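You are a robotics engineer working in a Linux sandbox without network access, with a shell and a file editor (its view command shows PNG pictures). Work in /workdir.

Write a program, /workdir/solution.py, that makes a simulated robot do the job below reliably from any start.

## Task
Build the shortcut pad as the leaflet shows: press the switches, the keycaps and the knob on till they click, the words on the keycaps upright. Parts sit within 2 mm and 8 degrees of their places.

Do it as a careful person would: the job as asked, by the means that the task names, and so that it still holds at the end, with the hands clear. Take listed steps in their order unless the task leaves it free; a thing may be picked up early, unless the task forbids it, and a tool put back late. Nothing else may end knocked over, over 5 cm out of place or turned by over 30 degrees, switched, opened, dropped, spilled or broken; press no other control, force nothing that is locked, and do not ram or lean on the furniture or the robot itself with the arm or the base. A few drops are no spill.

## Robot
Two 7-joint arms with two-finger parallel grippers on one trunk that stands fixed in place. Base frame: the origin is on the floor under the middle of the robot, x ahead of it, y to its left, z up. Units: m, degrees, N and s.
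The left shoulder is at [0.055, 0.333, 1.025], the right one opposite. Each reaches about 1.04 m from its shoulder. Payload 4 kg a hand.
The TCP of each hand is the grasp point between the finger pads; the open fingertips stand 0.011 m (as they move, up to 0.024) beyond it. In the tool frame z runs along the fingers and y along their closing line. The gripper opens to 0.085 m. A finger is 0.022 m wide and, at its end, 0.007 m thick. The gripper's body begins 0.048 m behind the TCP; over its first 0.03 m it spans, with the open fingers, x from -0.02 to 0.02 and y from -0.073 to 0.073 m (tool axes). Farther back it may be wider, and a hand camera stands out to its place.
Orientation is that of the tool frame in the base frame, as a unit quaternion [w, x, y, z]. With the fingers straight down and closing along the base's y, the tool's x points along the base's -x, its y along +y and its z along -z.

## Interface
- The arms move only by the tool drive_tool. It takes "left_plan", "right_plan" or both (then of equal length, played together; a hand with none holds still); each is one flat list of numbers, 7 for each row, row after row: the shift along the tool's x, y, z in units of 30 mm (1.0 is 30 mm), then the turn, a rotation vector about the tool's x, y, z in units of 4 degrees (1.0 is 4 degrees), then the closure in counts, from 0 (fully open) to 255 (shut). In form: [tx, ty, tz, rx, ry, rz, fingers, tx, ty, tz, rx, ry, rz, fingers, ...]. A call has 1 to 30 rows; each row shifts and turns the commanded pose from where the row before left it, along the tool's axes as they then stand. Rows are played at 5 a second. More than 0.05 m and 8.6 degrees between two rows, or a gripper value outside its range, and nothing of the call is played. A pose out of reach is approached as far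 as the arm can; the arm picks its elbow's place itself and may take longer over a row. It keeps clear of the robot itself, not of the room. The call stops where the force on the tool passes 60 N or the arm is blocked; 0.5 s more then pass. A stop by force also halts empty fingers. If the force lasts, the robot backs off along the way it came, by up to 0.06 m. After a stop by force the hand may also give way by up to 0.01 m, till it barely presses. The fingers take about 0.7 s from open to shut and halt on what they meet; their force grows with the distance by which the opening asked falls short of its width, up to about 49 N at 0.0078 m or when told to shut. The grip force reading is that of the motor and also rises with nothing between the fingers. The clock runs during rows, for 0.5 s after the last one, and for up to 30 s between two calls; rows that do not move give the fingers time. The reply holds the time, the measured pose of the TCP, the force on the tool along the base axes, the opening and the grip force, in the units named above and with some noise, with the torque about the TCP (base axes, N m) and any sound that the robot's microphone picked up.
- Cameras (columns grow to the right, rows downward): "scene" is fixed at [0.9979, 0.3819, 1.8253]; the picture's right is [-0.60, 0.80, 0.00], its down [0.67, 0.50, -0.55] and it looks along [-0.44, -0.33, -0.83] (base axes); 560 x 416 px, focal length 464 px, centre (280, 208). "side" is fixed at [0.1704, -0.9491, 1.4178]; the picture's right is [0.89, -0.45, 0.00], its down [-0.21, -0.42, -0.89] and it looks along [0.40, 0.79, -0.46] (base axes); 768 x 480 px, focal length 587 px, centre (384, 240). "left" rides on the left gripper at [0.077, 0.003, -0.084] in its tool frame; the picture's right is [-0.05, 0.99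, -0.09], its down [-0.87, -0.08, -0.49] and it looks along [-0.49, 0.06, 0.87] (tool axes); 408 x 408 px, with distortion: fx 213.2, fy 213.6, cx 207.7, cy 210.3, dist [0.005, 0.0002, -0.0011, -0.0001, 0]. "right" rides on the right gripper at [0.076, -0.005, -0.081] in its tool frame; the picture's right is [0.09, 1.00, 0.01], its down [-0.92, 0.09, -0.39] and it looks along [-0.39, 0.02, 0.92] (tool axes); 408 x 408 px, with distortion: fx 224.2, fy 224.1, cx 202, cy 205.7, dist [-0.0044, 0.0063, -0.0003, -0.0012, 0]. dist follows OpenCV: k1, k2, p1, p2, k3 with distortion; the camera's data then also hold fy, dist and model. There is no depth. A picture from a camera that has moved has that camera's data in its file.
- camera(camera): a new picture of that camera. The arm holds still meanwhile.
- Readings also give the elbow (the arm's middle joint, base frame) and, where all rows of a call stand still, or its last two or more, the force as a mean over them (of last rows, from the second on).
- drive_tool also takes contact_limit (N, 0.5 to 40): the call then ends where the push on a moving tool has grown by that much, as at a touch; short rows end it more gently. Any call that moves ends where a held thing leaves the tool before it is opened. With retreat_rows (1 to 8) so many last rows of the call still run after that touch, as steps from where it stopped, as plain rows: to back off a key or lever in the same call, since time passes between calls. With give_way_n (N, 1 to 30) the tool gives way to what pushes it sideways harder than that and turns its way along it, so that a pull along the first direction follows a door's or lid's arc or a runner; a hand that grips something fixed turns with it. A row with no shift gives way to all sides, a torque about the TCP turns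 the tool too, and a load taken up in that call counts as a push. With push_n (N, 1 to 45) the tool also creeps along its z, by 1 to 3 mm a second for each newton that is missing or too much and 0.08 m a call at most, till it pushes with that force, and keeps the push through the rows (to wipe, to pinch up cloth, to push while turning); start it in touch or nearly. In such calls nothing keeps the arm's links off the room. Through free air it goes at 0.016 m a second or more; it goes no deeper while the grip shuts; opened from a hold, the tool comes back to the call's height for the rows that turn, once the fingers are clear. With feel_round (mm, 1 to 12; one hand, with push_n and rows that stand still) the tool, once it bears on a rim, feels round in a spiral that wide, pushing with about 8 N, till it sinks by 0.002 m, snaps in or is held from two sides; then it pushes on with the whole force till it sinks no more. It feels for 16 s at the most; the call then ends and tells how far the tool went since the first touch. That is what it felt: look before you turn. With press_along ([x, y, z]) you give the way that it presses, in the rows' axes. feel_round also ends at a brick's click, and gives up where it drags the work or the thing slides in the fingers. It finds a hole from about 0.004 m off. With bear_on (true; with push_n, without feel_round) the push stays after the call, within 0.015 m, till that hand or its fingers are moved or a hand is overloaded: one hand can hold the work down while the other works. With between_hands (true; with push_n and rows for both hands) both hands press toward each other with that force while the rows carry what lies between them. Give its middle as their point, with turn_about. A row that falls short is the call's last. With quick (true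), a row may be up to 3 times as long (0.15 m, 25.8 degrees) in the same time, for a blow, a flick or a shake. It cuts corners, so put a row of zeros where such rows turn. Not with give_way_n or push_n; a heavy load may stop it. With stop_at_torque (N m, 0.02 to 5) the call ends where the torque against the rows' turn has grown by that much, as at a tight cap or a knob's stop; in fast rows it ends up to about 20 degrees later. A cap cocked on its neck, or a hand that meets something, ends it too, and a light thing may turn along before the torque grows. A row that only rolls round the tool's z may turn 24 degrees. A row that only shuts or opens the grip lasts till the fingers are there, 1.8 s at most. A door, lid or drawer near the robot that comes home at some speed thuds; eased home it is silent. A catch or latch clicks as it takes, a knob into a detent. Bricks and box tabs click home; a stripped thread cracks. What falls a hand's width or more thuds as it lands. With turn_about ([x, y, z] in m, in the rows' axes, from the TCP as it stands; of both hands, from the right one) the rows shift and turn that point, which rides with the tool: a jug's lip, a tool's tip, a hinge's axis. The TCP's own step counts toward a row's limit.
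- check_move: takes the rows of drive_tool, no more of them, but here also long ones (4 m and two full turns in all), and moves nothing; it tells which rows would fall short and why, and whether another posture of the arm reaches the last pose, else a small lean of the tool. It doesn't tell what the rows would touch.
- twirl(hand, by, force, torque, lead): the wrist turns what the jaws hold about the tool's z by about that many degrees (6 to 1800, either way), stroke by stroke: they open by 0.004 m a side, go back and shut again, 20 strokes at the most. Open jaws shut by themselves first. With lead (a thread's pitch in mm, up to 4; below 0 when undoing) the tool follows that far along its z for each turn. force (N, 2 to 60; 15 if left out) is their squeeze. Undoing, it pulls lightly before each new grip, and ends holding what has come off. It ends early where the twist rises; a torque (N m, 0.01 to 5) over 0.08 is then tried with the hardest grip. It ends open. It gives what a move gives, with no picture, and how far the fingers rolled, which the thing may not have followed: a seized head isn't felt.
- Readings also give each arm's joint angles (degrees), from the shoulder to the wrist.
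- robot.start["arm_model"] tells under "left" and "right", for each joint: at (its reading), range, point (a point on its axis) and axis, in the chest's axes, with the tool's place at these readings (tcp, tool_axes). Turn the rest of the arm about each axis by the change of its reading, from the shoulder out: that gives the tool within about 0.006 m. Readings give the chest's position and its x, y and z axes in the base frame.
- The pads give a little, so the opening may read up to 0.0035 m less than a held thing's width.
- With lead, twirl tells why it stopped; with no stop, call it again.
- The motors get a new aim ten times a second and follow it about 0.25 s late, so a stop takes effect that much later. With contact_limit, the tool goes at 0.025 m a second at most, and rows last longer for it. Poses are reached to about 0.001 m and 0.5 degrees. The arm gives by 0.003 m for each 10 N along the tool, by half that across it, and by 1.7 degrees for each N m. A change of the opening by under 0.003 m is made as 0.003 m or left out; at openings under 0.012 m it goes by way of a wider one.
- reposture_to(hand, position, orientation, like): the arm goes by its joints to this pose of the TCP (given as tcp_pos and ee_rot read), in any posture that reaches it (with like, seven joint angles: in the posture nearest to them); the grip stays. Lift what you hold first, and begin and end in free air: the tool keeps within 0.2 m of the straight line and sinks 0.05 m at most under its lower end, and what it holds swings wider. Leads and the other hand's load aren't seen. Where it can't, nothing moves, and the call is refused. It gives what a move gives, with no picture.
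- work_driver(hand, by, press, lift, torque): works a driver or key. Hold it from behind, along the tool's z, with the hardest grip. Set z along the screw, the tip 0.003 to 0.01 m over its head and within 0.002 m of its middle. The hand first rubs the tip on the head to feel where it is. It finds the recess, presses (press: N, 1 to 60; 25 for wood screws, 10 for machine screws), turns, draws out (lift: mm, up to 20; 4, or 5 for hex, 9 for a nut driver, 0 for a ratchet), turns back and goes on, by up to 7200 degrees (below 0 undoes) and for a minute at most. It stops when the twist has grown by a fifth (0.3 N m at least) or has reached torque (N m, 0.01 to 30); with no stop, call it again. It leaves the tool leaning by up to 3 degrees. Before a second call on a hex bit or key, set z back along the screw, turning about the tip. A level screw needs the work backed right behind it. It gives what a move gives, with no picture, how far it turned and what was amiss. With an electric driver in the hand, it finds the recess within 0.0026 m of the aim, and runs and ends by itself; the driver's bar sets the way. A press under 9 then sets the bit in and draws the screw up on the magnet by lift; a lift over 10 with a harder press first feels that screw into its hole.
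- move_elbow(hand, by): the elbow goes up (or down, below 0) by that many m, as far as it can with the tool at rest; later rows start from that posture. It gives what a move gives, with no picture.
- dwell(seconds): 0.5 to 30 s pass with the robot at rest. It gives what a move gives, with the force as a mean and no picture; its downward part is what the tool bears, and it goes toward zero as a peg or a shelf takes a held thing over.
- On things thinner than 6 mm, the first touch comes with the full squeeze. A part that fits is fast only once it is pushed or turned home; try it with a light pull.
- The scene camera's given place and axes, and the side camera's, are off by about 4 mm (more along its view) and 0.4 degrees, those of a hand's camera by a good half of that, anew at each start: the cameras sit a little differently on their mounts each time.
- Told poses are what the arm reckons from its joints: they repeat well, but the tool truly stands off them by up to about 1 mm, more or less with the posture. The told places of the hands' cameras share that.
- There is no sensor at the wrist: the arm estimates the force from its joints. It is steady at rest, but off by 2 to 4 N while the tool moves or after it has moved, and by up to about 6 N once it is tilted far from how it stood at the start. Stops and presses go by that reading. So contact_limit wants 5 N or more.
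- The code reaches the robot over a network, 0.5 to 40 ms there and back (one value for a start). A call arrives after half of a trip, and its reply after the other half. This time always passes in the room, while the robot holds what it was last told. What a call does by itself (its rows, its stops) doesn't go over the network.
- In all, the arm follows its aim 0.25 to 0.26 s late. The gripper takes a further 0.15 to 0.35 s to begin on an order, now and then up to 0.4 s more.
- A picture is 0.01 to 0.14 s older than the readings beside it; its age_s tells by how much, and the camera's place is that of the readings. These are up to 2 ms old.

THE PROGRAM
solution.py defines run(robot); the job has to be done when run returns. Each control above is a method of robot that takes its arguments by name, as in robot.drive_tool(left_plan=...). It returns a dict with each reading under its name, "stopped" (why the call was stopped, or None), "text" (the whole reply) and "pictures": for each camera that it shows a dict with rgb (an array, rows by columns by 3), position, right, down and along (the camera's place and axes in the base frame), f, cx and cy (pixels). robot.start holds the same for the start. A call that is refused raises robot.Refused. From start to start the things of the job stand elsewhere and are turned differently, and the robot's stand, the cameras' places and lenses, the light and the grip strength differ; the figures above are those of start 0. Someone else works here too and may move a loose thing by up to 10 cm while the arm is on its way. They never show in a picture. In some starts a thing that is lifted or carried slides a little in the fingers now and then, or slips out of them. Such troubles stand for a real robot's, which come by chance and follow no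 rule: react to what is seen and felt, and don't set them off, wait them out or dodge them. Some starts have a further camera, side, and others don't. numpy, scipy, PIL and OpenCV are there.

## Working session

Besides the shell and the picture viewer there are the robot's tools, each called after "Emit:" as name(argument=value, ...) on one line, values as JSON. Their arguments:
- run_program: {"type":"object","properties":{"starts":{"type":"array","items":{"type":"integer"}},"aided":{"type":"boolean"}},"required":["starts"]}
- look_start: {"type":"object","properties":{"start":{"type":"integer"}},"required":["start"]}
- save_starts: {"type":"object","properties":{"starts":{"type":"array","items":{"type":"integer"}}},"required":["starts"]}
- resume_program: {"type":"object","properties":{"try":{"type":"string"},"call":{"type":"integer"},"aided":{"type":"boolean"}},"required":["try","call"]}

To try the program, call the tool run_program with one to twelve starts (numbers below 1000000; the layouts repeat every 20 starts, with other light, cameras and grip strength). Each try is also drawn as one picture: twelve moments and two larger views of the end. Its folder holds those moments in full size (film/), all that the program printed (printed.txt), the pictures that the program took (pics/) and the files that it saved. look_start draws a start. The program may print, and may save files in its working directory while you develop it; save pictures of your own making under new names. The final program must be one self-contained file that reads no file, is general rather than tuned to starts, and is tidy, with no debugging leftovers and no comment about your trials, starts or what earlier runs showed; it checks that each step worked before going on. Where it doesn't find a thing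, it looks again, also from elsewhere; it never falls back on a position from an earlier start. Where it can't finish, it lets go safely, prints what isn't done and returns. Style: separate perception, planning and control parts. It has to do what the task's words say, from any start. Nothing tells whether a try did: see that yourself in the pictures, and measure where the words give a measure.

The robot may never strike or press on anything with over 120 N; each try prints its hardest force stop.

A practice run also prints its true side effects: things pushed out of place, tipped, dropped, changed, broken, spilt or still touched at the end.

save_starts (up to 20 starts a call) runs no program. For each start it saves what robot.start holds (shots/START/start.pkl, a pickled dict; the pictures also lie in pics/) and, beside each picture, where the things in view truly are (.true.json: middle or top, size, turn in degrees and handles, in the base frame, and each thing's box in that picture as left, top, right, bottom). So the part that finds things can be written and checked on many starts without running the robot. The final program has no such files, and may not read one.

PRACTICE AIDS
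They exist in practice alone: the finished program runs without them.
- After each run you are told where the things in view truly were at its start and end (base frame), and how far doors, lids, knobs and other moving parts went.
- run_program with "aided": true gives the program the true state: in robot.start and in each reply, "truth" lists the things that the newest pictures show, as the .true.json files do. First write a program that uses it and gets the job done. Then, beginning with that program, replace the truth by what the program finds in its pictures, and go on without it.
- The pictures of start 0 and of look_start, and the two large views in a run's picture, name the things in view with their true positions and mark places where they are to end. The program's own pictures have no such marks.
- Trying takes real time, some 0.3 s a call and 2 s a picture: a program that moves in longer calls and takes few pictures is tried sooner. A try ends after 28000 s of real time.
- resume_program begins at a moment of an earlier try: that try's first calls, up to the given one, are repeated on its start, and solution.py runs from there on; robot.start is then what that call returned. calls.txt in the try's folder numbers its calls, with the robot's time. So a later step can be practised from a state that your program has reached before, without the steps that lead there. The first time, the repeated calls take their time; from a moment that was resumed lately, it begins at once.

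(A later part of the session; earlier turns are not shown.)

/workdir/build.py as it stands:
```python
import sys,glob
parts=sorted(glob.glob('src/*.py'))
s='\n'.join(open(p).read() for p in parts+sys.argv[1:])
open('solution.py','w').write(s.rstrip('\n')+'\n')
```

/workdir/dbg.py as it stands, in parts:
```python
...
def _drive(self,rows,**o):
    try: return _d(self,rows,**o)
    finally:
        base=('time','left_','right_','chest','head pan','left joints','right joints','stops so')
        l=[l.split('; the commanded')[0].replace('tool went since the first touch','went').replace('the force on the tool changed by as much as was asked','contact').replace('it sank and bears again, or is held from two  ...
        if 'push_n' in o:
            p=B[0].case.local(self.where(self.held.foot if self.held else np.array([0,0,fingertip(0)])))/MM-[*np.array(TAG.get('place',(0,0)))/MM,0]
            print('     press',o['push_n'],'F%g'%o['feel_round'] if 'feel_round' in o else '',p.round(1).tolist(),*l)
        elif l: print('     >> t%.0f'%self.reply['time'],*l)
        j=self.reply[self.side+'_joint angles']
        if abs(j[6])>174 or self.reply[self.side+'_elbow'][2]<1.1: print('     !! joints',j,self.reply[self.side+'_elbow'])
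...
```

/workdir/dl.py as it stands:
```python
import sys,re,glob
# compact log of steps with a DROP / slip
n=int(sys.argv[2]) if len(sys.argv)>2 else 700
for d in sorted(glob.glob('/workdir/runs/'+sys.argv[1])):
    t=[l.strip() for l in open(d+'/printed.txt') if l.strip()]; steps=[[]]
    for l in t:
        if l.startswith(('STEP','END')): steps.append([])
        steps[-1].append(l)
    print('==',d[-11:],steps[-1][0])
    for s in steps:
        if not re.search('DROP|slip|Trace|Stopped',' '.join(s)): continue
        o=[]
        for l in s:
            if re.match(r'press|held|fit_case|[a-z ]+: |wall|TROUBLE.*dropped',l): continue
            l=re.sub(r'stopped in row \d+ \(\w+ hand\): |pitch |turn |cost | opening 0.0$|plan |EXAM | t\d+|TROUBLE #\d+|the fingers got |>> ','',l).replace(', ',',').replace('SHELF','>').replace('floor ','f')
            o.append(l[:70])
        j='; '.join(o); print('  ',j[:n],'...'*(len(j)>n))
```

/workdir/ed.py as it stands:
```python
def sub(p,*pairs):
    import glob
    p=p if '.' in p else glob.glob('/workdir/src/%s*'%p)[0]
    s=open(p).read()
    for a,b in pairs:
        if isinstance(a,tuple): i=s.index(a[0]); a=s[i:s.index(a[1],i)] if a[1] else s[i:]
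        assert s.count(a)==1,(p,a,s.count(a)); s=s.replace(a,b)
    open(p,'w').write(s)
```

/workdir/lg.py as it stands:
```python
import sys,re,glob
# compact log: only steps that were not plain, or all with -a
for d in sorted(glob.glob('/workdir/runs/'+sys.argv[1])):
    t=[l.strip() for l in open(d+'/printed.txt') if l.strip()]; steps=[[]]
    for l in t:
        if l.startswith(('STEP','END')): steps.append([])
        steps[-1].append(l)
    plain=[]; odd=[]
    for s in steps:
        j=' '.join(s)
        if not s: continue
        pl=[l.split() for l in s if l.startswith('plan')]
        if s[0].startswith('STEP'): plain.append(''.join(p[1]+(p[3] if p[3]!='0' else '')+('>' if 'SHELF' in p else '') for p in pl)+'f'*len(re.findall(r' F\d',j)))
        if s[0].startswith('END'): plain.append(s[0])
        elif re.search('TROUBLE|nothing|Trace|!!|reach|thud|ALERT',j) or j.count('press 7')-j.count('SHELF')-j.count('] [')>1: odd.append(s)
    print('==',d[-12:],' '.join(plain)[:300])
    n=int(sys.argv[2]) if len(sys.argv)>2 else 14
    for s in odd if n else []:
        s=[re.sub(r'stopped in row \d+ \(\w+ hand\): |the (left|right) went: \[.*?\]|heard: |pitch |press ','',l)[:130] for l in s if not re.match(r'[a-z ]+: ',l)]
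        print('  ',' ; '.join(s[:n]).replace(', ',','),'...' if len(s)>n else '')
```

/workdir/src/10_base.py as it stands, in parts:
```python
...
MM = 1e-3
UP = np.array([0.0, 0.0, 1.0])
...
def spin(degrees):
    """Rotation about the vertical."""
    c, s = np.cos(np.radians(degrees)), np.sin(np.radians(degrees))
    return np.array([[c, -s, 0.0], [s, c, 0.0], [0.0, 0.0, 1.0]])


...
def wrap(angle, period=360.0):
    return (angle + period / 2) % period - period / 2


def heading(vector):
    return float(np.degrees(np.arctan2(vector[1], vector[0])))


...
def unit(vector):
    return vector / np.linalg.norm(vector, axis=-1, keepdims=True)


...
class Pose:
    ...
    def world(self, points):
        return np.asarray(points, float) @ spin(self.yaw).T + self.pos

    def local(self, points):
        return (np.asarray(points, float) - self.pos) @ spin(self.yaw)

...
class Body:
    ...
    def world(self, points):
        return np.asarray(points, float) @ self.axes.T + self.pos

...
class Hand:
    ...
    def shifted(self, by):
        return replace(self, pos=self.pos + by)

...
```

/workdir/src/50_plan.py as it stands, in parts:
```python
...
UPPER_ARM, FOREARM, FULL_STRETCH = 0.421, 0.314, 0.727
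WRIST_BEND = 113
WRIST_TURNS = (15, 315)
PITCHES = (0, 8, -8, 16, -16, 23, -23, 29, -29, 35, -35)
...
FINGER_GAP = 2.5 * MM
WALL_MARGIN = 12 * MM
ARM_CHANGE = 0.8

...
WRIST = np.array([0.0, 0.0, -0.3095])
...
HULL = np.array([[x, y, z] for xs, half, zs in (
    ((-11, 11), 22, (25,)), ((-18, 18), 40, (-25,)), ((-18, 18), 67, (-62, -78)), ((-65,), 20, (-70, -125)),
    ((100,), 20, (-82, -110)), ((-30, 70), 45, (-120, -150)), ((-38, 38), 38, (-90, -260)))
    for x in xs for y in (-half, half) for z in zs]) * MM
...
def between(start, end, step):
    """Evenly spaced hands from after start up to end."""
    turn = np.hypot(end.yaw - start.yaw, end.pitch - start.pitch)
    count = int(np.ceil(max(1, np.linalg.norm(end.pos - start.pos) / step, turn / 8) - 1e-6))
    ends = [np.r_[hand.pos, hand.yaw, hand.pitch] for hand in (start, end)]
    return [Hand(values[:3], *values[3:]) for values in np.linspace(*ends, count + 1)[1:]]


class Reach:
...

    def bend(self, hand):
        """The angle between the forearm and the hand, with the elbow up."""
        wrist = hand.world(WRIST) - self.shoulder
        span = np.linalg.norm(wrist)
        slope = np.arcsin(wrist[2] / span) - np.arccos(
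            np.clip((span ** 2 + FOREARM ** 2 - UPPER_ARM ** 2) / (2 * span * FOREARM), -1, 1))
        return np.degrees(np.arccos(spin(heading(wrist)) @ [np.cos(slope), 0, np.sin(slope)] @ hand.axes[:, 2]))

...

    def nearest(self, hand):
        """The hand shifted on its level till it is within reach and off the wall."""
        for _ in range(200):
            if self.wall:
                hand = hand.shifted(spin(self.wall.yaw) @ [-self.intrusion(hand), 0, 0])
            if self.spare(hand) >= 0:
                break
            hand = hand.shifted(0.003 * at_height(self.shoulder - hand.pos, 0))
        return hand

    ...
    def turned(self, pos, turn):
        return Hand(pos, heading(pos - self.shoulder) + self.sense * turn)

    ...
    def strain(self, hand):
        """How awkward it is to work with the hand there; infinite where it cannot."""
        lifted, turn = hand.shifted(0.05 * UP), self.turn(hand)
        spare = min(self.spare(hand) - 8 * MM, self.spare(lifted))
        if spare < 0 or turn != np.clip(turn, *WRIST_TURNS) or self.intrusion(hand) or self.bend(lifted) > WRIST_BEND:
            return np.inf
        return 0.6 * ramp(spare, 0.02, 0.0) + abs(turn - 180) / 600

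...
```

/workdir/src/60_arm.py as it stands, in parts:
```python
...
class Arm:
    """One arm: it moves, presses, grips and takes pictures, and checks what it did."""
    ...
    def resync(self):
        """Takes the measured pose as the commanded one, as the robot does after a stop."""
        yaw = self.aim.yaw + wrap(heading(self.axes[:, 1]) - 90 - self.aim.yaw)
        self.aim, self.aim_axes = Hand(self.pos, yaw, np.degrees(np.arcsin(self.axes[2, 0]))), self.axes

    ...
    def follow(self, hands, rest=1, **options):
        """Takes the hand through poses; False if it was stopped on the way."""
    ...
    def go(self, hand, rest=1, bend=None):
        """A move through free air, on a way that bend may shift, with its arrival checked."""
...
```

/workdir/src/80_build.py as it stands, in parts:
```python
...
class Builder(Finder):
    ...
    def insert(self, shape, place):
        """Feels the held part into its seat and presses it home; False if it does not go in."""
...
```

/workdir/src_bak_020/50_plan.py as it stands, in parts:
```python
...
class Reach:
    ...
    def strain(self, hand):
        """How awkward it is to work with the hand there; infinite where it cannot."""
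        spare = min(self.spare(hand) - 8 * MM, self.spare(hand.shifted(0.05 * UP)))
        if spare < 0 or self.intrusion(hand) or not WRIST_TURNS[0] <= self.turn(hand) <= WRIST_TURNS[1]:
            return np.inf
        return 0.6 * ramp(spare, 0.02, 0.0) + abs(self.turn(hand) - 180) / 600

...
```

```bash
cd /workdir; python3 lg.py '022*' 0; python3 dl.py '022*' 800
```

```text
== /022_start41 R8f R8f R8R42>R-24>R8f R8R-24>R8 R-8 R-16R24>R42>R8f L-8 L L-8 L LL12>L12>L8 LL L8 END pics 162 real 1432
== /022_start42 L16L16f L23L>L L8 L16L42>L-24>Lf R8R8 R8L12>L12>L42>Lf L L L L LL12>L L L END pics 150 real 1521
== /022_start43 R R R RR>Rf RR16R>Rf Rf L8R42>R42>R42>R R16R8R>R12>R>R R16R35>R L8L8 L8L23R>L23 R-16R-16 R8R12>R END pics 223 real 1875
== /022_start44 Rf RR-24>R42>R Rf RR42>Rf R R-8f L LL>L L L8 L L LL-35>Lf END pics 134 real 1291
== /022_start51 R8 R Rf R-8 RR42>R R-8 L16L42>R-35>R42>R42>R8 L16L16 L23 L16R>R>RR R8 R16L42>L42>R42>R42>R42>R R8R-35>R END pics 237 real 1907
== /022_start52 R RR R R-16 R-23R-35>R R16R16R35>R35>R42>R R R8 R8 R R8R42>R-35>R42>R42>R8 RR42>R42>R R END pics 251 real 1941
== 022_start41 END pics 162 real 1432
   STEP switch #18; R 8 270 seat f4.5 0.3+0.0; DROP at [80,-9,26]; #24 0.87 [98,5,-7] 102 0.71 [-13,20,9] 58; #29 0.90 [99,5,-10] 93 0.87 [99,5,-10] 89; R 42 45 > end -35 f2.5 6.7+0.4; t170 the right forearm leant on something,up to 47 N hardest press of ; t172 hardest press of base,trunk or arm so far: 44 N; grip 0.0 of 21.5 high 27.1/3.0; t173 hardest press of base,trunk or arm so far: 44 N; t174 hardest press of base,trunk or arm so far: 44 N;  no good grip; t177 hardest press of base,trunk or arm so far: 44 N; t179 hardest press of base,trunk or arm so far: 44 N; t181 hardest press of base,trunk or arm so far: 44 N; t182 hardest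 press of base,trunk or arm so far: 44 N; t184 hardest press of base,trunk or arm so far: 44 N; t185 hardest press of base,trunk or arm so far: 44 N; #35 0.84 [99, ...
   STEP switch #45; t253 hardest press of base,trunk or arm so far: 44 N; R 8 270 seat f4.5 0.3+0.0; t254 hardest press of base,trunk or arm so far: 44 N; t257 hardest press of base,trunk or arm so far: 44 N; t259 hardest press of base,trunk or arm so far: 44 N; t260 hardest press of base,trunk or arm so far: 44 N; t261 hardest press of base,trunk or arm so far: 44 N; t265 hardest press of base,trunk or arm so far: 44 N; DROP at [108,-12,26]; t266 hardest press of base,trunk or arm so far: 44 N; t268 hardest press of base,trunk or arm so far: 44 N; t270 hardest press of base,trunk or arm so far: 44 N; t271 hardest press of base,trunk or arm so far: 44 N; t273 hardest press of base,trunk or arm so far: 44 N; t274 hardest press of base,trunk or arm so far: 44 N; t276 hardest press of base,trunk ...
   STEP switch #69; t385 hardest press of base,trunk or arm so far: 44 N; R -16 180 seat f4.5 1.2+0.0; t386 hardest press of base,trunk or arm so far: 44 N; t391 hardest press of base,trunk or arm so far: 44 N; t393 hardest press of base,trunk or arm so far: 44 N; t394 hardest press of base,trunk or arm so far: 44 N; t395 hardest press of base,trunk or arm so far: 44 N; t396 hardest press of base,trunk or arm so far: 44 N; t402 hardest press of base,trunk or arm so far: 44 N; DROP at [98,-53,26]; t403 hardest press of base,trunk or arm so far: 44 N; t405 hardest press of base,trunk or arm so far: 44 N; t407 hardest press of base,trunk or arm so far: 44 N; t409 hardest press of base,trunk or arm so far: 44 N; t410 hardest press of base,trunk or arm so far: 44 N; t412 hardest press of base,trun ...
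   STEP red keycap #122; t734 hardest press of base,trunk or arm so far: 44 N; L 0 270 seat f4.5 0.3+0.0; t736 hardest press of base,trunk or arm so far: 44 N; t741 hardest press of base,trunk or arm so far: 44 N; t744 hardest press of base,trunk or arm so far: 44 N; t745 hardest press of base,trunk or arm so far: 44 N; t746 hardest press of base,trunk or arm so far: 44 N; t752 hardest press of base,trunk or arm so far: 44 N; DROP at [-70,-8,27]; t753 hardest press of base,trunk or arm so far: 44 N; t755 hardest press of base,trunk or arm so far: 44 N; t756 hardest press of base,trunk or arm so far: 44 N; t758 hardest press of base,trunk or arm so far: 44 N; t759 hardest press of base,trunk or arm so far: 44 N; t760 hardest press of base,trunk or arm so far: 44 N; t762 hardest press of base,t ...
   STEP purple keycap #144; t863 hardest press of base,trunk or arm so far: 44 N; L 0 180 seat f4.5 0.2+0.0; t865 hardest press of base,trunk or arm so far: 44 N; t868 hardest press of base,trunk or arm so far: 44 N; t871 hardest press of base,trunk or arm so far: 44 N; t872 hardest press of base,trunk or arm so far: 44 N; t873 hardest press of base,trunk or arm so far: 44 N; t878 hardest press of base,trunk or arm so far: 44 N; DROP at [-84,-17,28]; t878 hardest press of base,trunk or arm so far: 44 N; t881 hardest press of base,trunk or arm so far: 44 N; t883 hardest press of base,trunk or arm so far: 44 N; t884 hardest press of base,trunk or arm so far: 44 N; t886 hardest press of base,trunk or arm so far: 44 N; t887 hardest press of base,trunk or arm so far: 44 N; t889 hardest press of ba ...
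== 022_start42 END pics 150 real 1521
   STEP switch #23; L 23 270 seat f4.5 2.0+0.0; DROP at [99,32,29]; #29 0.90 [130,-17,-3] 80; #34 0.87 [130,-21,-6] 33 0.87 [130,-21,-5] 27; L 0 135 > end -34 f5.3 3.1+4.1; #40 0.98 [56,32,8] 6 0.83 [62,38,13] 89; L 0 270 seat f20.0 0.1+0.0 
   STEP switch #47; L 16 270 seat f4.5 1.0+0.0; DROP at [9,-13,28]; #53 0.74 [25,-38,10] 153 0.61 [-70,18,9] 108; #58 0.74 [27,-37,9] 180 0.73 [27,-36,9] 163; L 42 135 > end -35 f22.9 18.5+0.0; #64 0.88 [53,34,9] 94; L -24 225 > end 42 f21.3 7.9+0.0; #70 0.99 [50,26,8] 0 0.99 [50,26,8] 0; L 0 270 seat f20.0 0.1+0.0 
   STEP switch #79; R 8 270 seat f4.5 0.3+0.0; DROP at [179,10,27]; #85 0.94 [173,23,-7] 100; L 12 135 > f5.1 11.3+0.0; #92 0.94 [172,24,-7] 98; L 12 135 > f4.7 11.3+0.0; #98 0.81 [57,31,11] 102 0.62 [-49,-16,9] 56; L 42 135 > end -35 f22.3 4.8+0.0; #104 0.93 [57,32,8] 0 0.64 [73,40,8] 161; L 0 270 seat f20.0 0.1+0.0 
   STEP red keycap #128; L 0 270 seat f4.5 0.1+0.0; DROP at [-69,-7,28]; #134 0.98 [-80,-2,7] 7 0.98 [-80,-2,6] 0; L 12 225 > end 11 f19.8 5.4+0.0; #140 1.00 [56,34,7] 0 1.00 [56,34,6] 0; L 0 180 seat f20.0 0.1+0.0 
== 022_start43 END pics 223 real 1875
   STEP switch #21; R 0 270 seat f4.5 0.1+0.0; DROP at [-60,-20,24]; #27 0.94 [-37,-18,10] 0; #32 0.95 [-37,-18,9] 0 0.73 [-28,-17,12] 110; R 0 270 > f22.9 1.1+0.0; #38 0.87 [57,33,8] 0 0.63 [74,38,14] 135; R 0 270 seat f20.0 0.1+0.0 
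   STEP switch #42; R 0 270 seat f4.5 0.1+0.0; DROP at [95,3,25]; #48 0.90 [109,-13,-12] 0 0.85 [108,-14,-11] 26; #53 0.89 [109,-13,-12] 4 0.88 [109,-13,-12] 0; R 16 270 seat f0.0 1.1+1.2; t293 contact; grip 0.0 of 17.5 high 8.6/1.6; t296 the held thing left the tool;  no good grip; #60 0.85 [109,-12,-12] 0 0.68 [24,18,9] 58; R 0 270 > f2.2 4.0+1.6; #66 0.85 [56,32,7] 9 0.73 [-50,21,9] 56; R 0 270 seat f20.0 0.1+0.0 
   STEP blue keycap #73; nothing at [ 0.531 -0.407  0.874] #73; survey left False; L 8 270 seat f4.5 1.1+0.0; DROP at [-197,56,22]; #94 1.00 [-188,54,-9] 180 1.00 [-188,54,-9] 180; R 42 0 > end -35 f5.4 15.9+0.0; #101 1.00 [-189,54,-9] 180 1.00 [-189,54,-9] 180; R 42 0 > end -35 f5.3 15.9+0.0; #107 0.99 [54,32,12] 90 0.83 [160,-31,-1] 74; R 42 180 > end -35 f22.3 5.1+0.0; #113 0.97 [57,32,7] 7 0.80 [153,-26,0] 104; R 0 0 seat f20.0 0.1+0.0 
   STEP green keycap #117; R 16 180 seat f4.5 1.3+0.6; DROP at [-128,26,31]; #123 0.94 [-128,14,-9] 0; R 8 0 seat f4.5 0.7+0.8; t672 contact; grip 0.0 of 22.1 high 11.5/6.8;  no good grip; #130 0.95 [-128,15,-9] 5 0.95 [-129,15,-9] 0; R 0 270 > end 5 f4.4 2.5+0.8; t700 contact; grip 0.0 of 25.4 high 10.8/3.0;  no good grip; #136 0.93 [-129,15,-9] 0 0.93 [-129,15,-9] 0; R 12 270 > f5.3 2.6+0.6; t727 contact; grip 0.0 of 24.9 high 8.6/3.0;  no good grip; #142 0.90 [-128,15,-9] 0 0.90 [-128,15,-9] 0; R 0 270 > f5.3 5.3+1.3; #148 0.93 [56,32,7] 0 0.93 [56,33,7] 0; R 0 0 seat f20.0 0.1+0.0 
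   STEP yellow keycap #152; R 16 180 seat f4.5 1.1+0.0; DROP at [15,19,30]; #158 0.99 [-3,27,12] 82 0.73 [-91,52,6] 54; R 35 180 > end -35 f21.9 8.8+0.0; #164 1.00 [57,33,7] 0 0.82 [58,40,6] 0; R 0 0 seat f20.0 0.3+0.0 
   STEP red keycap #173; L 8 270 seat f4.5 0.9+0.3; DROP at [-91,-9,29]; #179 1.00 [-133,2,-8] 0 1.00 [-133,2,-8] 0; #184 1.00 [-133,2,-8] 0 1.00 [-133,2,-7] 0; L 23 180 seat f4.5 2.2+5.7; t1032 contact; grip 0.0 of 22.1 high 14.5/6.8;  no good grip; #191 1.00 [-133,3,-8] 0 0.62 [-219,-68,-9] 111; R 0 270 > f6.9 1.1+8.0; DRAW [-0.5  0.9]; #197 1.00 [-133,2,-8] 0 1.00 [-133,3,-8] 0; L 23 180 seat f4.5 2.2+6.0 
   STEP knob #206; R 8 270 seat f4.5 0.2+0.0; DROP at [-14,9,36]; t1188 the held thing left the tool; #213 0.84 [-23,3,25] 28 0.83 [-24,3,26] 36; R 12 225 > end -17 f31.9 1.3+0.0; #219 0.88 [57,32,10] 12 0.70 [-45,-15,26] 90; R 0 270 seat f20.0 0.0+0.0 
== 022_start44 END pics 134 real 1291
   STEP switch #15; R 0 0 seat f4.5 0.4+0.0; DROP at [-27,18,25]; #21 0.78 [-6,-11,9] 140; #26 0.77 [-6,-11,9] 148 0.77 [-6,-11,9] 150; R -24 90 > end 34 f20.1 12.4+0.0; #32 0.83 [56,31,10] 100 0.61 [-49,20,13] 49; R 42 270 > end -35 f21.0 5.0+0.0; #38 1.02 [58,36,7] 0; R 0 0 seat f20.0 0.1+0.0 
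   STEP switch #45; R 0 0 seat f4.5 0.2+0.0; DROP at [-59,-19,25]; #51 0.84 [-41,-16,9] 101; R 42 270 > end -35 f20.8 4.9+0.0; #57 1.03 [56,37,8] 0 0.73 [64,39,13] 92; R 0 0 seat f20.0 0.1+0.0 
   STEP green keycap #85; L 0 0 seat f4.5 0.5+0.0; DROP at [-42,23,29]; t548 the held thing left the tool; #91 0.94 [-63,20,24] 0 0.94 [-63,20,25] 0; #96 0.92 [-63,21,25] 0 0.91 [-63,21,25] 0; L 0 225 > f39.2 1.0+0.0; #102 0.92 [56,33,6] 0 0.92 [56,33,6] 0; L 0 270 seat f20.0 0.1+0.0 
   STEP knob #118; L 0 270 seat f4.5 0.1+0.0; DROP at [17,3,42]; #124 0.96 [-6,0,23] 44 0.74 [-4,2,20] 72; L -35 225 > end 9 f28.3 2.2+0.0; #130 0.90 [55,32,9] 5 0.75 [15,-13,32] 65; L 0 270 seat f20.0 0.1+0.0; ALERT misfit #133 [1.3 0. ] 
== 022_start51 END pics 237 real 1907
   STEP switch #24; R 0 270 seat f4.5 0.1+0.0; DROP at [46,-19,26]; #30 0.85 [85,-22,8] 89; #35 0.84 [84,-21,10] 104 0.83 [85,-22,12] 100; R 42 45 > end -35 f20.5 4.6+0.0; #41 0.77 [55,30,7] 5 0.76 [61,37,11] 90; R 0 270 seat f20.0 0.1+0.0 
   STEP blue keycap #48; survey left False; L 16 270 seat f4.5 1.5+0.0; DROP at [-124,-35,24]; #68 0.93 [-114,-24,-8] 90; L 42 90 > end -35 f2.3 5.2+0.1; #74 1.00 [57,33,7] 170 0.86 [146,-49,-6] 112; R -35 225 > end 42 f19.9 14.5+0.0; #81 0.99 [57,33,6] 180 0.84 [147,-45,0] 122; R 42 225 > end -35 f20.7 16.1+0.0; #87 0.92 [59,34,12] 90 0.87 [148,-48,-5] 122; R 42 45 > end -35 f22.2 5.1+0.0; #93 0.97 [53,29,6] 0 0.85 [148,-48,-5] 121; R 8 0 seat f20.0 0.4+0.0 
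   STEP white keycap #105; L 16 270 seat f4.5 1.1+0.0; DROP at [-73,-23,29]; #111 0.91 [-77,-24,11] 33; R 0 315 > end 34 f20.8 3.5+0.0; #118 0.79 [-78,-23,14] 61 0.75 [-78,-23,15] 62; R 0 315 > end 42 f22.9 6.1+0.0; #124; #129 0.63 [55,36,11] 41; #134 0.80 [55,34,10] 39 0.78 [55,33,10] 38; #139; #144 0.82 [56,36,11] 39 0.63 [-4,11,14] 71; #149; nothing at [0.636 0.084 0.88 ] #150; nothing at [0.572 0.171 0.88 ] #151; survey left False; R 0 0 seat f20.0 0.3+0.0; R 0 0 seat f20.0 0.3+0.0 
   STEP purple keycap #169; R 16 270 seat f4.5 1.1+0.1; DROP at [-26,-44,29]; #175 0.67 [-33,-130,-7] 92; #180 0.80 [-34,-128,-8] 90; L 42 90 > end -35 f2.3 5.3+0.0; #187 0.90 [-33,-128,-8] 90; L 42 90 > end -35 f2.5 5.3+0.0; !! joints [-10.0,82.6,-93.5,65.7,49.8,72.2,58.0] [0.468,0.414,1.085]; !! joints [-10.1,82.7,-93.5,65.8,49.8,72.1,58.1] [0.4679,0.415,1.085]; !! joints [-10.1,82.7,-93.5,65.8,49.9,72.1,58.1] [0.4679,0.415,1.085]; #193 0.99 [57,33,7] 173 0.99 [57,34,6] 175; R 42 45 > end -35 f19.8 15.0+0.0; #200 0.92 [57,33,6] 180 0.91 [57,33,6] 180; R 42 225 > end -35 f20.7 16.1+0.0; #206 0.83 [58,34,11] 88; R 42 45 > end -35 f20.7 5.3+0.0; #212 0.86 [55,34,8] 12 0.85 [56,34,5] 0; R 0 270 seat f20.0 0.1+0.0 
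   STEP knob #216; R 8 270 seat f4.5 0.3+0.0; DROP at [39,-9,31]; #222 0.90 [57,-34,15] 90 0.90 [57,-34,14] 89; #227 0.92 [56,-34,14] 95 0.91 [56,-34,14] 94; R -35 315 > end 42 f20.9 4.0+0.0; #233 0.85 [54,34,10] 9 0.75 [-39,4,31] 90; R 0 270 seat f20.0 0.1+0.0; ALERT misfit #236 [1.6 0. ] 
== 022_start52 END pics 251 real 1941
   STEP switch #15; R 0 0 seat f4.5 0.1+0.0; DROP at [86,58,25]; #21 1.02 [140,50,-7] 0 0.84 [159,78,-6] 152; #26 1.01 [140,50,-8] 0; R 0 0 seat f4.5 0.2+0.0 
   STEP switch #38; R -23 0 seat f4.5 2.0+1.2; DROP at [176,35,27]; #44 0.95 [211,41,-6] 101 0.81 [156,80,-7] 141; #49 0.92 [211,41,-5] 97; R -35 315 > end 42 f6.9 5.5+0.0; #55 0.98 [58,29,8] 0 0.85 [156,80,-6] 147; R 0 0 seat f20.0 0.1+0.0 
   STEP red keycap #187; R 8 270 seat f4.5 0.3+0.4; DROP at [-254,-183,28]; #193 1.00 [-264,-174,-10] 180 1.00 [-264,-174,-10] 180; R 42 270 > end -35 f4.4 15.1+0.0; #199 1.00 [54,35,12] 89 1.00 [54,35,11] 90; R -35 315 > end 42 f22.8 5.2+0.0; #205 1.00 [56,35,6] 180 1.00 [56,35,6] 180; R 42 270 > end -35 f20.4 15.1+0.0; #211 1.00 [56,35,11] 90 1.00 [55,35,11] 90; R 42 270 > end -35 f22.1 5.0+0.0; #217 1.00 [57,31,7] 0 1.00 [57,31,7] 0; R 8 90 seat f20.0 0.5+0.0 
   STEP purple keycap #221; R 0 270 seat f4.5 0.1+0.0; DROP at [-78,-52,28]; #227 0.97 [-100,-90,-14] 180 0.97 [-100,-90,-14] 180; #232 0.99 [-100,-90,-14] 180; R 42 270 > end -35 f0.9 15.1+1.5; #238 0.92 [56,35,11] 89 0.92 [55,35,11] 90; R 42 270 > end -35 f22.1 5.0+0.0; #244 0.90 [56,32,7] 0 0.89 [56,32,7] 0; R 0 0 seat f20.0 0.3+0.0 
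```

```bash
cd /workdir && cp -r src src_bak_022
python3 - <<'EOF'
import sys; sys.path.insert(0,'/workdir')
from ed import sub
sub('dbg.py',("'stops so')","'stops so','hardest press')"))
sub('lg.py',("TROUBLE|","TROUBLE|leant|"))
EOF
grep -l 'leant' runs/*/printed.txt; grep -h 'leant' runs/022*/printed.txt | cut -c1-250; awk '$0~/ 1(6[0-9]|7[0-2])\./' runs/022_start41/calls.txt | cut -c1-150 | head; sed -n '/#55/,/#187/p' runs/022_start52/printed.txt | grep -v 'press\|held\|^[a-z]' | cut -c1-70 | tr -s ' ' | tr '\n' ';' | cut -c1-1800; python3 t_r.py 022_41:29:99,5 022_43:130:-128,15 022_43:184:-133,2 022_43:53:109,-13; ls runs/022_start41/film
```

```text
runs/022_start41/printed.txt
     >> t170 the right forearm leant on something, up to 47 N hardest press of base, trunk or arm so far: 44 N stopped in row 2 (right hand): the arm was blocked
109 163.1 s drive_tool
110 167.5 s drive_tool
111 170.0 s drive_tool
112 171.5 s drive_tool
113 172.8 s drive_tool
 EXAM #55 0.98 [58, 29, 8] 0 0.85 [156, 80, -6] 147; plan R pitch 0 turn 0 seat floor 20.0 cost 0.1+0.0;STEP switch #59 t332; survey right False; survey left False; fit_case #72 [570.8, -243.0, 887.6, -130.4, 100.0, -2.6, 0.5, 3.1, -; plan R pitch 16 turn 0 seat floor 0.0 cost 1.4+1.2; nothing at [ 0.757 -0.209 0.878] #85; survey right False; survey left False; plan R pitch 16 turn 0 seat floor 0.0 cost 1.4+1.2; nothing at [ 0.757 -0.209 0.878] #106; survey right False; survey left False; survey right True; survey left True; TROUBLE #141 t589 the switch is not to be found; EXAM #147 0.89 [157, 80, -8] 141; EXAM #152 0.84 [157, 80, -7] 141 0.84 [157, 80, -8] 140; plan R pitch 35 turn 315 SHELF end -16 floor 3.5 cost 11.0+0.0; EXAM #159 0.82 [157, 80, -7] 138; plan R pitch 35 turn 315 SHELF end -13 floor 3.7 cost 11.1+0.0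; EXAM #165 0.82 [56, 32, 9] 102 0.71 [-19, 28, 11] 74; plan R pitch 42 turn 270 SHELF end -35 floor 20.1 cost 4.5+0.0; EXAM #171 1.04 [56, 37, 8] 0 0.69 [-19, 28, 11] 76; plan R pitch 0 turn 0 seat floor 20.0 cost 0.1+0.0;STEP blue keycap #175 t748; plan R pitch 0 turn 0 seat floor 4.5 cost 0.2+0.0;STEP green keycap #178 t786; plan R pitch 8 turn 270 seat floor 4.5 cost 0.6+0.3;STEP yellow keycap #181 t819; plan R pitch 8 turn 90 seat floor 4.5 cost 0.5+0.0;STEP white keycap #184 t857; plan R pitch 0 turn 270 seat floor 4.5 cost 0.1+0.0;STEP red keycap #187 t892;
022_41:29:99,5 0.89 tilt 92 R 42 > -35 turn 45 cost 7.1+0.4 open 24 lee 3.0 t 2.1 1.4
022_43:130:-128,15 0.95 tilt 4 R 12 > 15 turn 270 cost 2.2+0.8 open 28 lee 5.0 t 0.9 2.0
022_43:184:-133,2 1.00 tilt 0 L 24 > 24 turn 225 cost 5.6+3.6 open 27 lee 1.0 t 2.9 2.4
022_43:53:109,-13 0.89 tilt 0 R 0 > 0 turn 270 cost 4.0+0.8 open 27 lee 7.0 t 2.5 1.7
00_0s.png
01_45s.png
02_82s.png
03_120s.png
04_173s.png
05_243s.png
06_302s.png
07_420s.png
08_579s.png
09_715s.png
10_842s.png
11_971s.png
```

View /tmp/z.png

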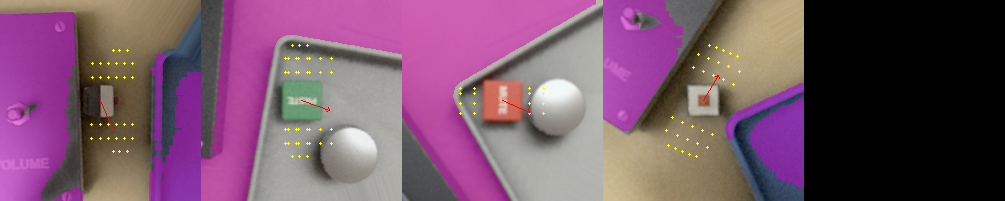

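View /workdir/runs/022_start41/film/04_173s.png

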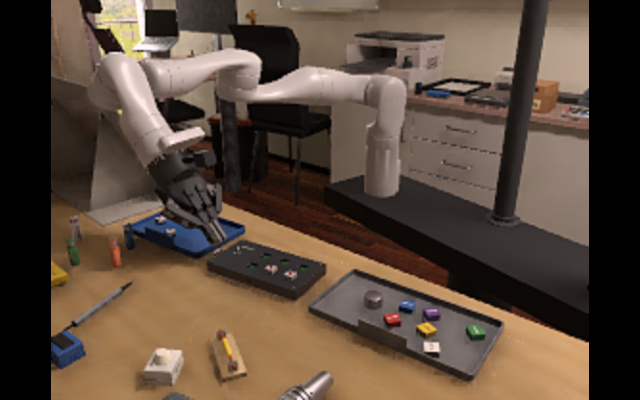

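```bash
cd /workdir && cat > /tmp/e.py <<'EOF'
import sys; sys.path.insert(0,'/workdir')
from ed import sub
sub('50',('WALL_MARGIN = 12 * MM\n','WALL_HEIGHT = 0.285\nWALL_MARGIN = 12 * MM\n'),
('WRIST_BEND = 113\n','WRIST_RADIUS = 0.07\nWRIST_BEND = 113\n'),
(('    def bend(self','    def nearest'),'''    def elbow(self, hand):
        """The elbow's highest place for a hand."""
        wrist = hand.world(WRIST) - self.shoulder
        span = np.linalg.norm(wrist)
        slope = np.arcsin(wrist[2] / span) + np.arccos(
            np.clip((span ** 2 + UPPER_ARM ** 2 - FOREARM ** 2) / (2 * span * UPPER_ARM), -1, 1))
        return self.shoulder + spin(heading(wrist)) @ [np.cos(slope), 0, np.sin(slope)] * UPPER_ARM

    def wrist_allows(self, hand):
        """Whether the wrist's bend and its last joint keep off their stops, with the elbow up."""
        back = unit(self.elbow(hand) - hand.world(WRIST)) @ hand.axes
        turn = self.turn(hand)
        turns = turn, turn + wrap(self.sense * heading(back) - turn)
        return (np.degrees(np.arccos(-back[2])) < WRIST_BEND
                and WRIST_TURNS[0] <= min(turns) and max(turns) <= WRIST_TURNS[1])

    def intrusion(self, hand):
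        """How much too near the hand or the wrist comes to the wall."""
        if self.wall is None:
            return 0.0
        into, _, up = self.wall.local(hand.world(WRIST))
        girth = np.sqrt(WRIST_RADIUS ** 2 - np.clip(up - WALL_HEIGHT, 0, WRIST_RADIUS) ** 2)
        return max(0.0, max(into + girth, *self.wall.local(hand.world(HULL))[:, 0]) + WALL_MARGIN)

'''),
(('        lifted, turn = hand','        return 0.6 * ramp'),'''        lifted = hand.shifted(0.05 * UP)
        spare = min(self.spare(hand) - 8 * MM, self.spare(lifted))
        if spare < 0 or self.intrusion(hand) or not self.wrist_allows(lifted):
            return np.inf
'''),('abs(turn - 180) / 600','abs(self.turn(hand) - 180) / 600'))
EOF
python3 /tmp/e.py; cat > e6.py <<'EOF'

def run(robot):
    for side,pos in (('left',[0.6,0.1,1.0]),):
        o=Arm(robot,'right'); o.go(o.reach.turned(np.array([0.33,-0.42,1.2]),180))
        a=Arm(robot,side); R=a.reach; pos=np.array(pos)
        for pitch,p in ((0,pos),(42,[0.5,0.15,0.99]),(-35,[0.5,0.15,0.99]),(-35,pos)):
          for turns in ((150,120,90,60,30,15),(210,240,270,300,315)):
            a.go(R.turned(np.array(p),180)); a.reply=robot.move_elbow(hand=side,by=0.2); a.resync(); out=[]
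            for turn in (180,)+turns:
                h=R.nearest(replace(R.turned(np.array(p),turn),pitch=pitch))
                a.follow(map(R.nearest,between(a.aim,h,0.03))); j=a.reply[side+'_joint angles']
                back=unit(R.elbow(h)-h.world(WRIST))@h.axes
                out.append('%d/%d/%d b%d/%d e%d%s'%(R.turn(h),R.sense*heading(back)%360,180-j[6],np.degrees(np.arccos(-back[2])),j[5],1000*(a.reply[side+'_elbow'][2]-R.elbow(h)[2]),'!'*('out of reach' in a.reply['text'])))
            print(pitch,' | '.join(out))
            a.follow([replace(a.aim,pitch=0)])
    print('\n'*3000)
EOF
python3 build.py e6.py
```

```text
(no output)
```

Emit:
run_program(starts=[0], aided=true)

```text
start 0: the program ran to its end; ended at 145 s after 81 calls; force stops 0; side effects: none; picture: runs/023_start0/film.png
truly, at the start (base frame, m): shortcut pad case middle [0.582, 0.119, 0.875], turned -79.0 degrees; key switch middle [0.66, -0.029, 0.872], turned -116.0 degrees; key switch middle [0.65, -0.086, 0.872], turned -177.0 degrees; key switch middle [0.677, -0.125, 0.872], turned -42.0 degrees; key switch middle [0.612, -0.074, 0.872], turned -35.0 degrees; key switch middle [0.586, -0.099, 0.872], turned -81.0 degrees; key switch middle [0.622, -0.155, 0.872], turned -106.0 degrees; blue keycap middle [0.566, 0.458, 0.869], turned -102.0 degrees; green keycap middle [0.631, 0.371, 0.869], turned 143.0 degrees; yellow keycap middle [0.567, 0.397, 0.869], turned -88.0 degrees; white keycap middle [0.582, 0.361, 0.869], turned -41.0 degrees; red keycap middle [0.621, 0.423, 0.869], turned 100.0 degrees; purple keycap middle [0.538, 0.426, 0.869], turned 147.0 degrees; volume knob middle [0.613, 0.329, 0.872], turned 114.0 degrees; keycap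 tray middle [0.599, 0.391, 0.874], turned -64.0 degrees; switch tray middle [0.638, -0.086, 0.875], turned -75.0 degrees
truly, at the end (base frame, m): shortcut pad case middle [0.582, 0.119, 0.875], turned -79.0 degrees; key switch middle [0.66, -0.029, 0.872], turned -116.0 degrees; key switch middle [0.65, -0.086, 0.872], turned -177.0 degrees; key switch middle [0.677, -0.125, 0.872], turned -42.0 degrees; key switch middle [0.612, -0.074, 0.872], turned -35.0 degrees; key switch middle [0.586, -0.099, 0.872], turned -81.0 degrees; key switch middle [0.622, -0.155, 0.872], turned -106.0 degrees; blue keycap middle [0.566, 0.458, 0.869], turned -102.0 degrees; green keycap middle [0.631, 0.371, 0.869], turned 143.0 degrees; yellow keycap middle [0.567, 0.397, 0.869], turned -88.0 degrees; white keycap middle [0.582, 0.361, 0.869], turned -41.0 degrees; red keycap middle [0.621, 0.423, 0.869], turned 100.0 degrees; purple keycap middle [0.538, 0.426, 0.869], turned 147.0 degrees; volume knob middle [0.613, 0.329, 0.872], turned 114.0 degrees; switch tray middle [0.638, -0.086, 0.875], turned -75.0 degrees; sleeved wire on its holder middle [0.738, 0.235, 0.869], turned -58.0 degrees
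```

```bash
cd /workdir && grep . runs/023_start0/printed.txt | head -20
```

```text
0 180/180/181 b83/84 e0 | 150/149/153 b83/83 e-2 | 120/120/125 b83/84 e-4 | 90/90/98 b83/84 e-6 | 60/59/71 b83/85 e-12 | 30/30/43 b83/85 e-15 | 15/15/29 b83/86 e-20
0 180/180/180 b83/83 e1 | 210/210/208 b83/83 e0 | 240/240/235 b83/83 e1 | 270/270/263 b83/84 e-1 | 300/300/290 b83/84 e-4 | 315/315/304 b83/84 e-5
42 179/179/182 b2/2 e0 | 130/78/135 b33/16 e-36 | 94/65/115 b60/42 e-89 | 66/54/97 b83/72 e-115 | 42/41/78 b104/101 e-106 | 21/24/46 b122/117 e-22! | 10/13/41 b128/117 e12!
42 179/179/181 b2/2 e0 | 229/281/225 b33/15 e-29 | 265/294/244 b60/43 e-81 | 293/305/261 b83/73 e-107 | 317/318/280 b104/101 e-100 | 328/325/290 b113/114 e-88
-35 180/180/183 b119/117 e7 | 158/156/183 b113/117 e-11! | 135/137/141 b98/101 e-3 | 110/121/127 b79/84 e-5 | 81/104/112 b58/65 e-6 | 45/79/87 b34/40 e-3 | 23/54/67 b22/28 e-3
-35 180/180/180 b119/117 e7 | 201/203/202 b113/111 e7 | 224/222/219 b98/98 e5 | 249/238/233 b79/81 e1 | 278/255/249 b58/61 e0 | 295/265/258 b47/49 e0
-35 180/180/178 b132/117 e53! | 157/150/177 b129/117 e55! | 132/122/175 b120/117 e56! | 106/110/173 b90/117 e-51! | 77/93/94 b64/64 e0 | 41/66/72 b38/40 e0 | 21/41/54 b27/30 e-1
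-35 180/180/178 b132/117 e54! | 202/209/180 b129/117 e54! | 227/237/182 b120/117 e55! | 253/249/187 b90/117 e-53! | 282/266/266 b64/63 e-2 | 299/277/276 b51/51 e-1
```

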